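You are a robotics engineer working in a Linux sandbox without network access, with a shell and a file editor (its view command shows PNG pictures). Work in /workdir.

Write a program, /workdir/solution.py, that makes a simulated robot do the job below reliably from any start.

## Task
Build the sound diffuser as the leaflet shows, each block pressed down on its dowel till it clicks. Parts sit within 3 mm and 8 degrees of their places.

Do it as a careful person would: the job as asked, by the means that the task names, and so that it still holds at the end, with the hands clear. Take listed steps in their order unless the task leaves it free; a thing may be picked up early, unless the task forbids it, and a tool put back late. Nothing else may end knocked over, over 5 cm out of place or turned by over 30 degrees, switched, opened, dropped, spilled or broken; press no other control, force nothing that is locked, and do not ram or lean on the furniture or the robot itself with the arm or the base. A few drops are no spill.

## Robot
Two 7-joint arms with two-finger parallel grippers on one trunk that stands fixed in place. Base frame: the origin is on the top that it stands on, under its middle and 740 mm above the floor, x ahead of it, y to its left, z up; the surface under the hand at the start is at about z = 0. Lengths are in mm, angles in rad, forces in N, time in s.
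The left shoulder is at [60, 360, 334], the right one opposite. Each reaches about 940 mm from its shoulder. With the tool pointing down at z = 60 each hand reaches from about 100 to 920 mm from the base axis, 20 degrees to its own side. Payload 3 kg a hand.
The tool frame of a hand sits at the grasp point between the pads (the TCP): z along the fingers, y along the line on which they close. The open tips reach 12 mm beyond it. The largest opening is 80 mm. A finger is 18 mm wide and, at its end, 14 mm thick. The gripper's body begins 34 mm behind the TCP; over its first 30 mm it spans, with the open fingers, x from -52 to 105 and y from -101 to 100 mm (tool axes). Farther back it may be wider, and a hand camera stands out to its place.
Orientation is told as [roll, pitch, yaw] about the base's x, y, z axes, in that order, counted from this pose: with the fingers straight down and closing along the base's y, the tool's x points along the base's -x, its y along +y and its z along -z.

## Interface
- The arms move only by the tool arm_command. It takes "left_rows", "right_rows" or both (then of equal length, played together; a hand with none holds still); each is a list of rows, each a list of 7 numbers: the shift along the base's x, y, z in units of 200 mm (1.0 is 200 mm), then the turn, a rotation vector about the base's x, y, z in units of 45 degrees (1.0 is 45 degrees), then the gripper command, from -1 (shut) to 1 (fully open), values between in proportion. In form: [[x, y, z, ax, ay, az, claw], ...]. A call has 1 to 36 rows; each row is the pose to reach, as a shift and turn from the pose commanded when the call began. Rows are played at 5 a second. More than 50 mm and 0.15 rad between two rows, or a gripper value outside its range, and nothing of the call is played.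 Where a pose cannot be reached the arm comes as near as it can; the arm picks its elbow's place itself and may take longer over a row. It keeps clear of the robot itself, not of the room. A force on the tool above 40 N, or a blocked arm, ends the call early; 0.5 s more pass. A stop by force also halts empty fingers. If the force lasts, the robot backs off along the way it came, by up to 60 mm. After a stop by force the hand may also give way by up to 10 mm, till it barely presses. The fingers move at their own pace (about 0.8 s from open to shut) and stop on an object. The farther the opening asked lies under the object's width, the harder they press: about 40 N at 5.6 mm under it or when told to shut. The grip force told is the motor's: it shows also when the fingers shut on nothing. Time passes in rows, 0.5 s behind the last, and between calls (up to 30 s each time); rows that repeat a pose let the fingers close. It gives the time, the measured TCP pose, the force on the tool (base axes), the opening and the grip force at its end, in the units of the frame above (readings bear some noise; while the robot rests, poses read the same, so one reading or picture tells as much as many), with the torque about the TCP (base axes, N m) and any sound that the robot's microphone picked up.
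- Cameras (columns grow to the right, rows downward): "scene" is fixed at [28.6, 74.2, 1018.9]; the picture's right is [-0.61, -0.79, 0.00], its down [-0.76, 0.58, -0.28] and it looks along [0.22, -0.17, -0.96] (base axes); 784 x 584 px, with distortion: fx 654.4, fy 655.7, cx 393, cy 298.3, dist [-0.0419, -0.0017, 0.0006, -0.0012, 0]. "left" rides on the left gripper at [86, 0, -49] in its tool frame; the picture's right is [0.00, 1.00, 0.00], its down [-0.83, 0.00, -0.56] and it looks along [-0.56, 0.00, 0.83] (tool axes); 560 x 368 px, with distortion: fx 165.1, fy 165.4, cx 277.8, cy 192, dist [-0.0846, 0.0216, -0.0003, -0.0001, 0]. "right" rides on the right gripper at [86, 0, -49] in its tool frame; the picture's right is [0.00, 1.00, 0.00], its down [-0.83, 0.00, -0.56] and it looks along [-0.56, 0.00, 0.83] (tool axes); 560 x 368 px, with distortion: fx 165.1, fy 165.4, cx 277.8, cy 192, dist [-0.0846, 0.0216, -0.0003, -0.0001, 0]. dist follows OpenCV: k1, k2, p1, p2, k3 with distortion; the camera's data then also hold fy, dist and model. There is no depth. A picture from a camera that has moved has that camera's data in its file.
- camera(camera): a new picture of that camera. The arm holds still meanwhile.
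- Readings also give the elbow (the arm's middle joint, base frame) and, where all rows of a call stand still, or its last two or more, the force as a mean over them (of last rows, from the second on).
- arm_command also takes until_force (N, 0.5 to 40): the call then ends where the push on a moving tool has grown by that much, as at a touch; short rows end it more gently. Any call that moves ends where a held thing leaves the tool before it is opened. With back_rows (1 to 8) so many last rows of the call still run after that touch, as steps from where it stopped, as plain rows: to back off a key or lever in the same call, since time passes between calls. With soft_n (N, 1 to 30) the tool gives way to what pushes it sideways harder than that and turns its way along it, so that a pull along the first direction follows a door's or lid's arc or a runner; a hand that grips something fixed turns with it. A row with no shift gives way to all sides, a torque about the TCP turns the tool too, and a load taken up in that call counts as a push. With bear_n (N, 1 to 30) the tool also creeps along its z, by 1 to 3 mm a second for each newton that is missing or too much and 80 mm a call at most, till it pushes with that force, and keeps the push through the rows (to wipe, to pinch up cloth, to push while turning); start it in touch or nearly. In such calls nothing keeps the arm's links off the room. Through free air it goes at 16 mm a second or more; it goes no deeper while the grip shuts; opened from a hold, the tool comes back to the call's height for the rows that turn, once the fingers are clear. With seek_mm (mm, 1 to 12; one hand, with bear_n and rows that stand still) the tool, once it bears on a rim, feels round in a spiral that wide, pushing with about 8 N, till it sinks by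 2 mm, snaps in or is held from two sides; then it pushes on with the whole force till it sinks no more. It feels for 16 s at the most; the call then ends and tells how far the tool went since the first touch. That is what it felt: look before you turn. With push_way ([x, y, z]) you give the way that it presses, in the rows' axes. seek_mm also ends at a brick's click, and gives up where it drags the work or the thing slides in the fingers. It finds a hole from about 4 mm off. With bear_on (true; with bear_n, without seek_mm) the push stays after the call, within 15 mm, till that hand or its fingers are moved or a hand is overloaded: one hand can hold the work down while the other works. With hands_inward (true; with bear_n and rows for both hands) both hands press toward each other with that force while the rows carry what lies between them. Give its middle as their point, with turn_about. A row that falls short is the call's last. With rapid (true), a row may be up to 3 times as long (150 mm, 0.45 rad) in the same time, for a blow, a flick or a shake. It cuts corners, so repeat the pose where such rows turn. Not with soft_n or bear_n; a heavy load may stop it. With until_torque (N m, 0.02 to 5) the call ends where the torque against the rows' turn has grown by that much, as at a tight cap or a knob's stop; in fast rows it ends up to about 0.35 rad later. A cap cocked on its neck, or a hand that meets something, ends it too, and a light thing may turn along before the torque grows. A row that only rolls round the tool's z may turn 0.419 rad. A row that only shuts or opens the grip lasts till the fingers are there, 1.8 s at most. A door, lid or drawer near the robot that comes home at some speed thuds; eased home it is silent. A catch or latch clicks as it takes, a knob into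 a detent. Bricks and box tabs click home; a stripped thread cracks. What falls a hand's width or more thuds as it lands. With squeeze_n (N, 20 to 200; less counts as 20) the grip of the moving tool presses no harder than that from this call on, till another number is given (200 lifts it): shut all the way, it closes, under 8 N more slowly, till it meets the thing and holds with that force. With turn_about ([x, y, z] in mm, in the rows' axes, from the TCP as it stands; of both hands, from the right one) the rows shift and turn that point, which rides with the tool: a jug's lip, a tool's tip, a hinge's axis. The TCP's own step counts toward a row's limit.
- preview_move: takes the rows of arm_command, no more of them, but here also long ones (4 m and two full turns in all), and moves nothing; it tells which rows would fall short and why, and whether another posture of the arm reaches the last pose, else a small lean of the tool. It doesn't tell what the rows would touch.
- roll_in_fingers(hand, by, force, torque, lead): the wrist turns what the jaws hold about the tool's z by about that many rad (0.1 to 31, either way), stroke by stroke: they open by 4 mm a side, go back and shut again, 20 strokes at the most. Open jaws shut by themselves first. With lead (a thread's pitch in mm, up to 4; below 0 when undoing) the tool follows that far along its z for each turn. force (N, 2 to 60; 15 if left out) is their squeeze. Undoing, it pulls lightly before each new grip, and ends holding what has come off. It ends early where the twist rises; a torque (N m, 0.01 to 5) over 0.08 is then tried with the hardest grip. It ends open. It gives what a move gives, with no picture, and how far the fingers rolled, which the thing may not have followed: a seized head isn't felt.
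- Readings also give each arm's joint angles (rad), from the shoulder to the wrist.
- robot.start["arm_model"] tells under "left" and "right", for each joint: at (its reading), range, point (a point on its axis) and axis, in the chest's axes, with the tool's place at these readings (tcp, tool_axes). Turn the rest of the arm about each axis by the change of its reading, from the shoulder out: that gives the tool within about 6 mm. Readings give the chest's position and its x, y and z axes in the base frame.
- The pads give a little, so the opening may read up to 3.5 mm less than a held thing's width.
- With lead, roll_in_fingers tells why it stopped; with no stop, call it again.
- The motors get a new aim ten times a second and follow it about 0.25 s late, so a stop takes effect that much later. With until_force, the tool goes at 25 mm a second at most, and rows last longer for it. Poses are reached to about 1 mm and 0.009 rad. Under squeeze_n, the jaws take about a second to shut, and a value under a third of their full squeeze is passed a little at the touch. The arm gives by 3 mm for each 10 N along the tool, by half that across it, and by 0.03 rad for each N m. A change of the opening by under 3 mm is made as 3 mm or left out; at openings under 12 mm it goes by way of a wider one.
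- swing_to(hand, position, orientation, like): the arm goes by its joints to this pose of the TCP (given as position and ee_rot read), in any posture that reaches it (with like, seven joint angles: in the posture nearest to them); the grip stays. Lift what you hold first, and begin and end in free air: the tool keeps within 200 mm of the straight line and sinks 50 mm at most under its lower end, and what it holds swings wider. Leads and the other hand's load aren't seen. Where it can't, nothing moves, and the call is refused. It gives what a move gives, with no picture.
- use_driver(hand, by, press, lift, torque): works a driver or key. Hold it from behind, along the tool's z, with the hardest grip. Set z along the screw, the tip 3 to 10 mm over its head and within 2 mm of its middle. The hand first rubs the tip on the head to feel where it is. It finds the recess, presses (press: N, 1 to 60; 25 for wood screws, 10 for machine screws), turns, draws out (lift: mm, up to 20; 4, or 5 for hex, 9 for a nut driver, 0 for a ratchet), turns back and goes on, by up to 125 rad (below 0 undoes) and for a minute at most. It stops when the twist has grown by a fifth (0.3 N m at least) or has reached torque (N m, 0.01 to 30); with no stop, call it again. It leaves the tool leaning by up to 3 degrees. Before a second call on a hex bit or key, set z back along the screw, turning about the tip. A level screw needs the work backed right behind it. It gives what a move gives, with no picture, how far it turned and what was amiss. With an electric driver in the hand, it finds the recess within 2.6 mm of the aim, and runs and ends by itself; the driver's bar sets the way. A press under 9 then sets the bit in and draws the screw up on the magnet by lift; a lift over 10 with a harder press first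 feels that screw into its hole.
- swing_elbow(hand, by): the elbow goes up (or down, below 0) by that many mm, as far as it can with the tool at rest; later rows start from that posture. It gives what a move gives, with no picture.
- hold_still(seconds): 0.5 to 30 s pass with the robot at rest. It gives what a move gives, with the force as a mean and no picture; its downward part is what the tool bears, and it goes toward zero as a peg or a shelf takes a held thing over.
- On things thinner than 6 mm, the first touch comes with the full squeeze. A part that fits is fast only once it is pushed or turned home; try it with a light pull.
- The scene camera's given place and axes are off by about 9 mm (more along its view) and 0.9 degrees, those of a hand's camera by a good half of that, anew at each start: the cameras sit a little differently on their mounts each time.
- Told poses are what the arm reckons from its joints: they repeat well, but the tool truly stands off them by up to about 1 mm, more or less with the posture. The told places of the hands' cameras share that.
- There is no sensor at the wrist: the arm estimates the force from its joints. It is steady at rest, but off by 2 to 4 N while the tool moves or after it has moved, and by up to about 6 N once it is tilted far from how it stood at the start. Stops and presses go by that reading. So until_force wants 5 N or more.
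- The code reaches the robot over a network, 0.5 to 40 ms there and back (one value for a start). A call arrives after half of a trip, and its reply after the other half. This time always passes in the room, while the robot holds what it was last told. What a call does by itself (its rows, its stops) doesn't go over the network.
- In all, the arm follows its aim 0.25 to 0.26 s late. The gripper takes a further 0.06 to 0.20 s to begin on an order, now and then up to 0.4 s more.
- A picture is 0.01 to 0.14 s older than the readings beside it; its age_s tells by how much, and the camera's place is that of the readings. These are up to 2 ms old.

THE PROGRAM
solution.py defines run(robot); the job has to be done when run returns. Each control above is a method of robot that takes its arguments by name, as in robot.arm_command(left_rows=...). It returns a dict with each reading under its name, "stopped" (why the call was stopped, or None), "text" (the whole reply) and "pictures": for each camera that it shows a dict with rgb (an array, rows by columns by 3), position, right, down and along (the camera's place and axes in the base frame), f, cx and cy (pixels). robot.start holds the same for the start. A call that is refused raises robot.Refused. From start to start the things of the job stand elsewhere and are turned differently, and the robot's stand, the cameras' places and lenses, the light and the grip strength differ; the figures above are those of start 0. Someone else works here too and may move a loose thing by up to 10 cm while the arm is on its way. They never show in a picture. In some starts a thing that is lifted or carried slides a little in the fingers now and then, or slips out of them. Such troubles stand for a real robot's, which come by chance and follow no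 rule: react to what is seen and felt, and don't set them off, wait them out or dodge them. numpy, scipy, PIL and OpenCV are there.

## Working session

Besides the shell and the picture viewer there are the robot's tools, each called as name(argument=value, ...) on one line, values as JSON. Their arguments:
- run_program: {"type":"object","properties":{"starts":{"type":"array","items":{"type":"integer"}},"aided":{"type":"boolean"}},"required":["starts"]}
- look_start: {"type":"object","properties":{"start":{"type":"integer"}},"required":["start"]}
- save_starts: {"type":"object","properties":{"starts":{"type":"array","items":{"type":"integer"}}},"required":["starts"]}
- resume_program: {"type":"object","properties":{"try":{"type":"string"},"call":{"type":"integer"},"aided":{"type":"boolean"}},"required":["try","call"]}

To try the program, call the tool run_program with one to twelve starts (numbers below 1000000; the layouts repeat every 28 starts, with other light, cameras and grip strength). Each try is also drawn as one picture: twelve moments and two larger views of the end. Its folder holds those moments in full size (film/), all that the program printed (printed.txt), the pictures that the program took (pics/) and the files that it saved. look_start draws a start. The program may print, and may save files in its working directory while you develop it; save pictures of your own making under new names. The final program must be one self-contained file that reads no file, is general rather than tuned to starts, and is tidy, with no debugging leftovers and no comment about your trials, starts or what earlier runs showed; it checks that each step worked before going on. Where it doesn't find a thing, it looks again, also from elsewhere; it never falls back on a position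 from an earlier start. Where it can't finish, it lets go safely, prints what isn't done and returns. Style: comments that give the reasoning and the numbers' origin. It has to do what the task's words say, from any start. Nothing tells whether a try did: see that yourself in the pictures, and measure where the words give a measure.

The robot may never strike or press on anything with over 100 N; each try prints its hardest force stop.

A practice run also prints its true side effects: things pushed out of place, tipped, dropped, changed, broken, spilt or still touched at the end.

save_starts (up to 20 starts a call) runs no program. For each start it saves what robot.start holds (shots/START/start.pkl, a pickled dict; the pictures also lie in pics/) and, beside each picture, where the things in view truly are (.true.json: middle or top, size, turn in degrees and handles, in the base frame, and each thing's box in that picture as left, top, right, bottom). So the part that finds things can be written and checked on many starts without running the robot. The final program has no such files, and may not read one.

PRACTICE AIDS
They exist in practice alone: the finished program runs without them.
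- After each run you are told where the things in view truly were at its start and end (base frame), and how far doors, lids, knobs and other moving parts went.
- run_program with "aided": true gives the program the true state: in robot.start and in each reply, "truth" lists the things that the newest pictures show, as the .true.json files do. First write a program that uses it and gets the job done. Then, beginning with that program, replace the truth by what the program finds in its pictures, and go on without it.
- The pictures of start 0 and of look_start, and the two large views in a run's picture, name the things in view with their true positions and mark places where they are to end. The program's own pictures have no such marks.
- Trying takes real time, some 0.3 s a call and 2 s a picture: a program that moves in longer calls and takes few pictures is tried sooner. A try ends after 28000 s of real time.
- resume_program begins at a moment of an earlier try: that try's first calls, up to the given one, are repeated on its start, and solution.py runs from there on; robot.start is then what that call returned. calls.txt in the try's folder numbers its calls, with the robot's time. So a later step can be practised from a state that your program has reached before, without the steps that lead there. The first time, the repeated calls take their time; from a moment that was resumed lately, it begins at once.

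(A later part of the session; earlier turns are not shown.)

View /tmp/top.png

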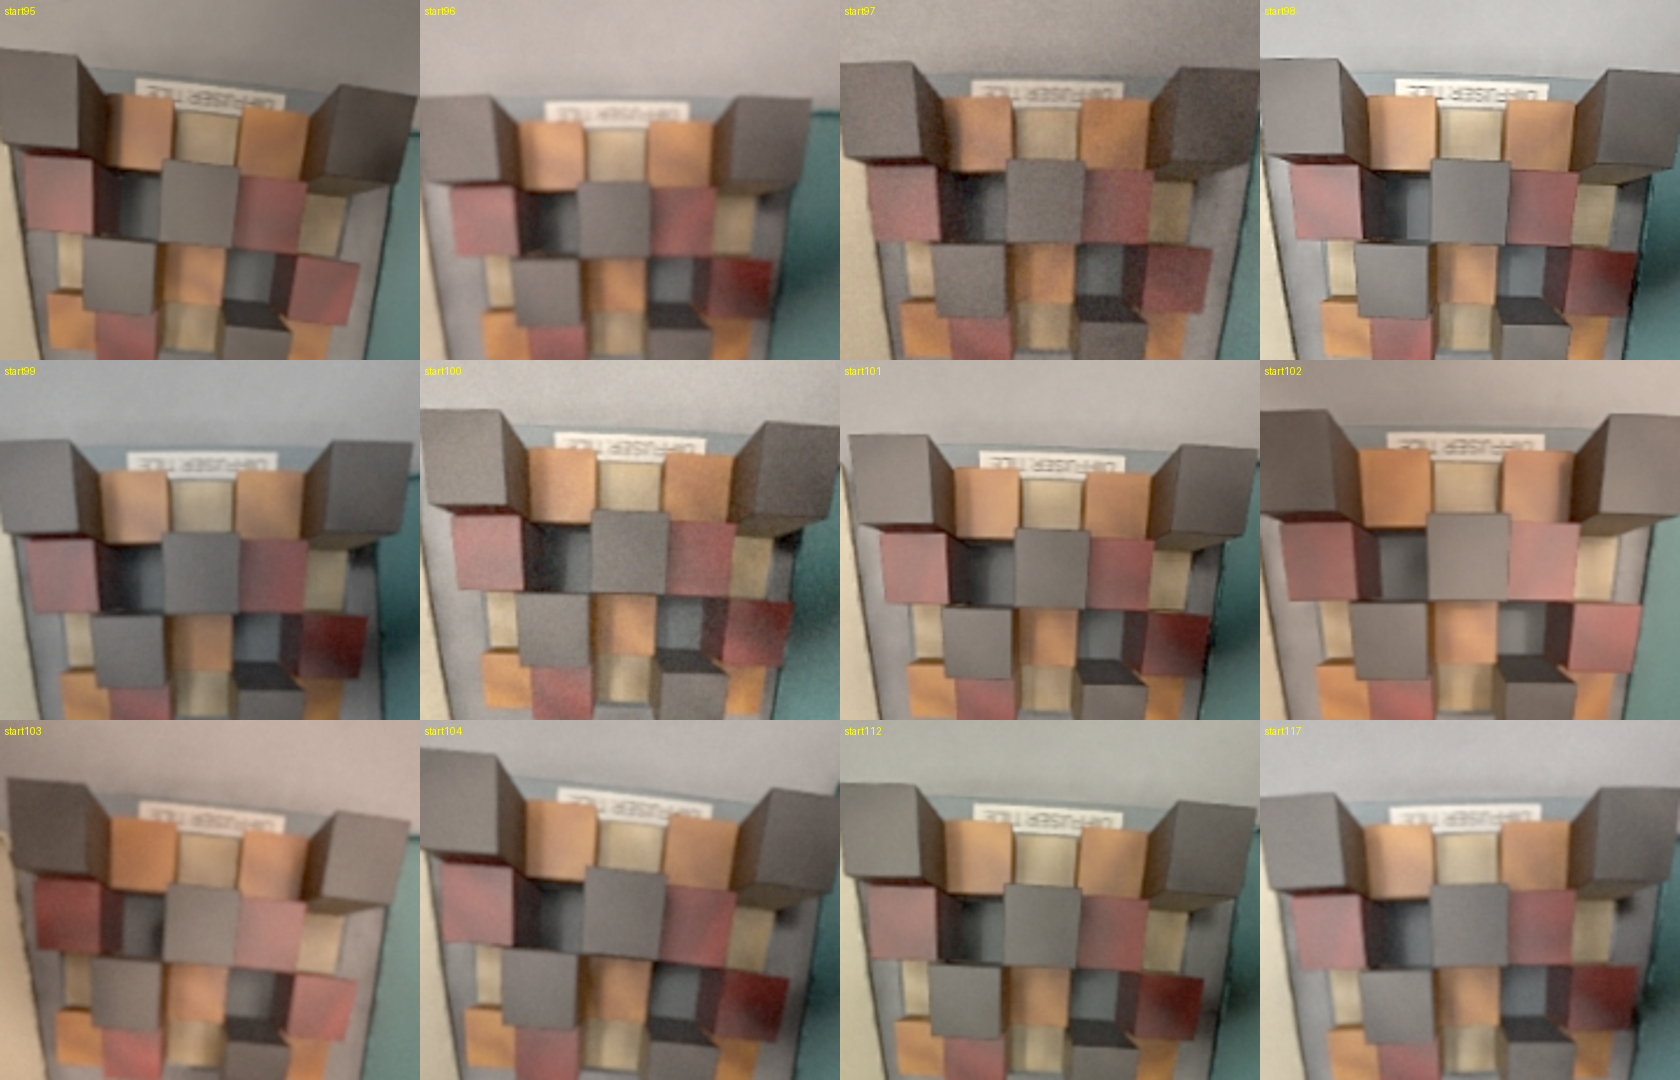

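View /tmp/end.png

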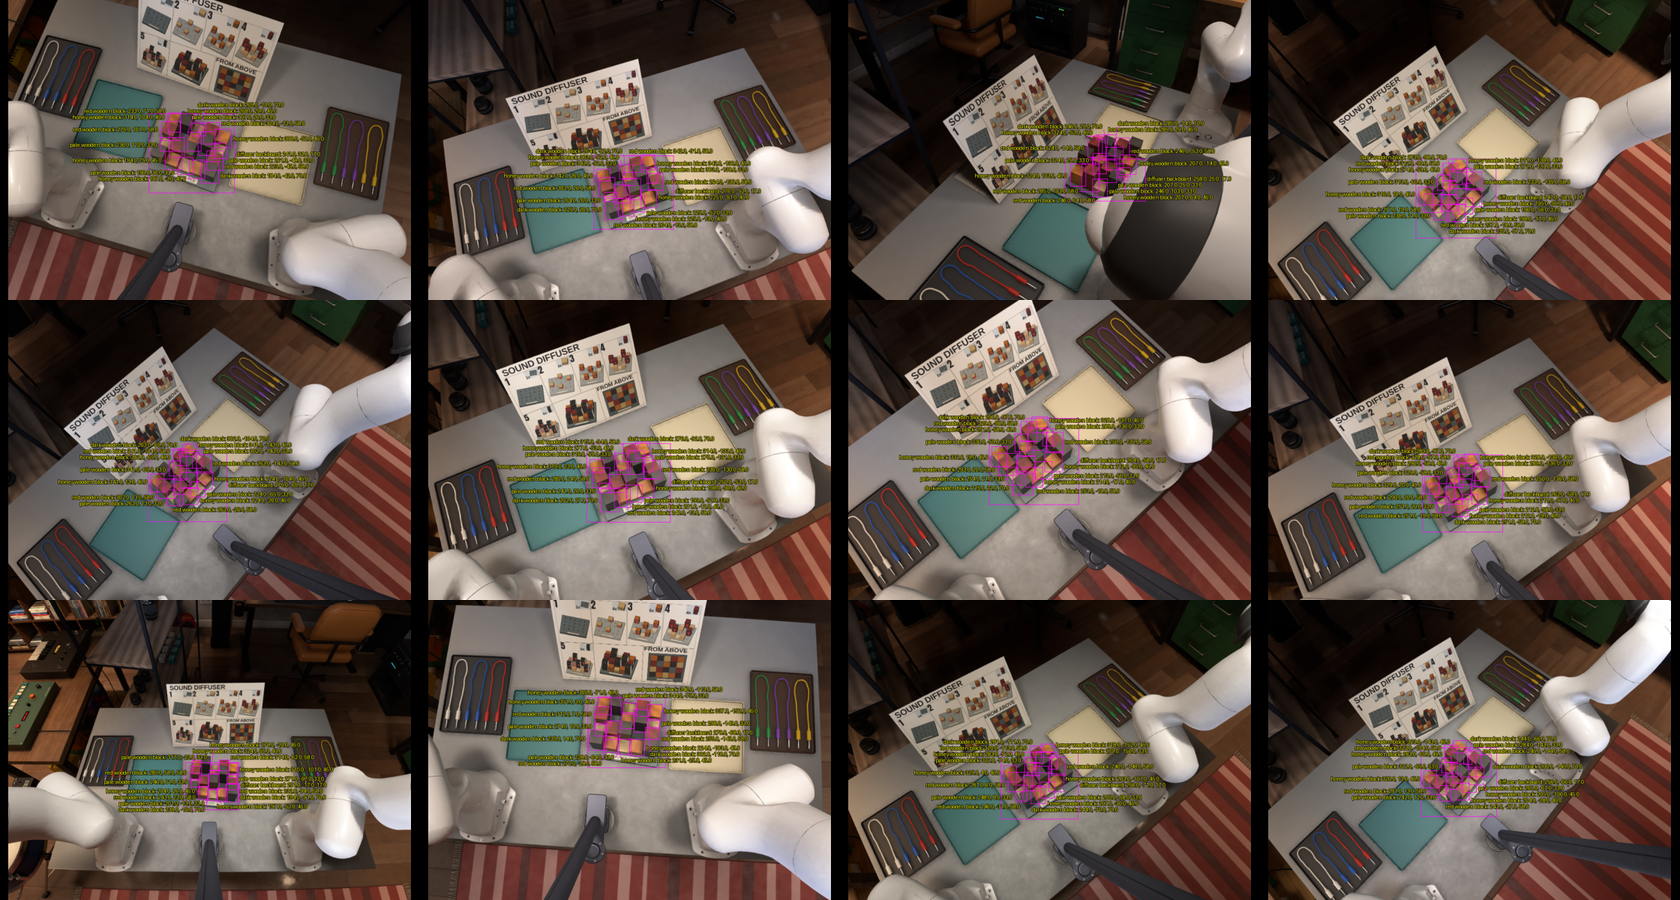

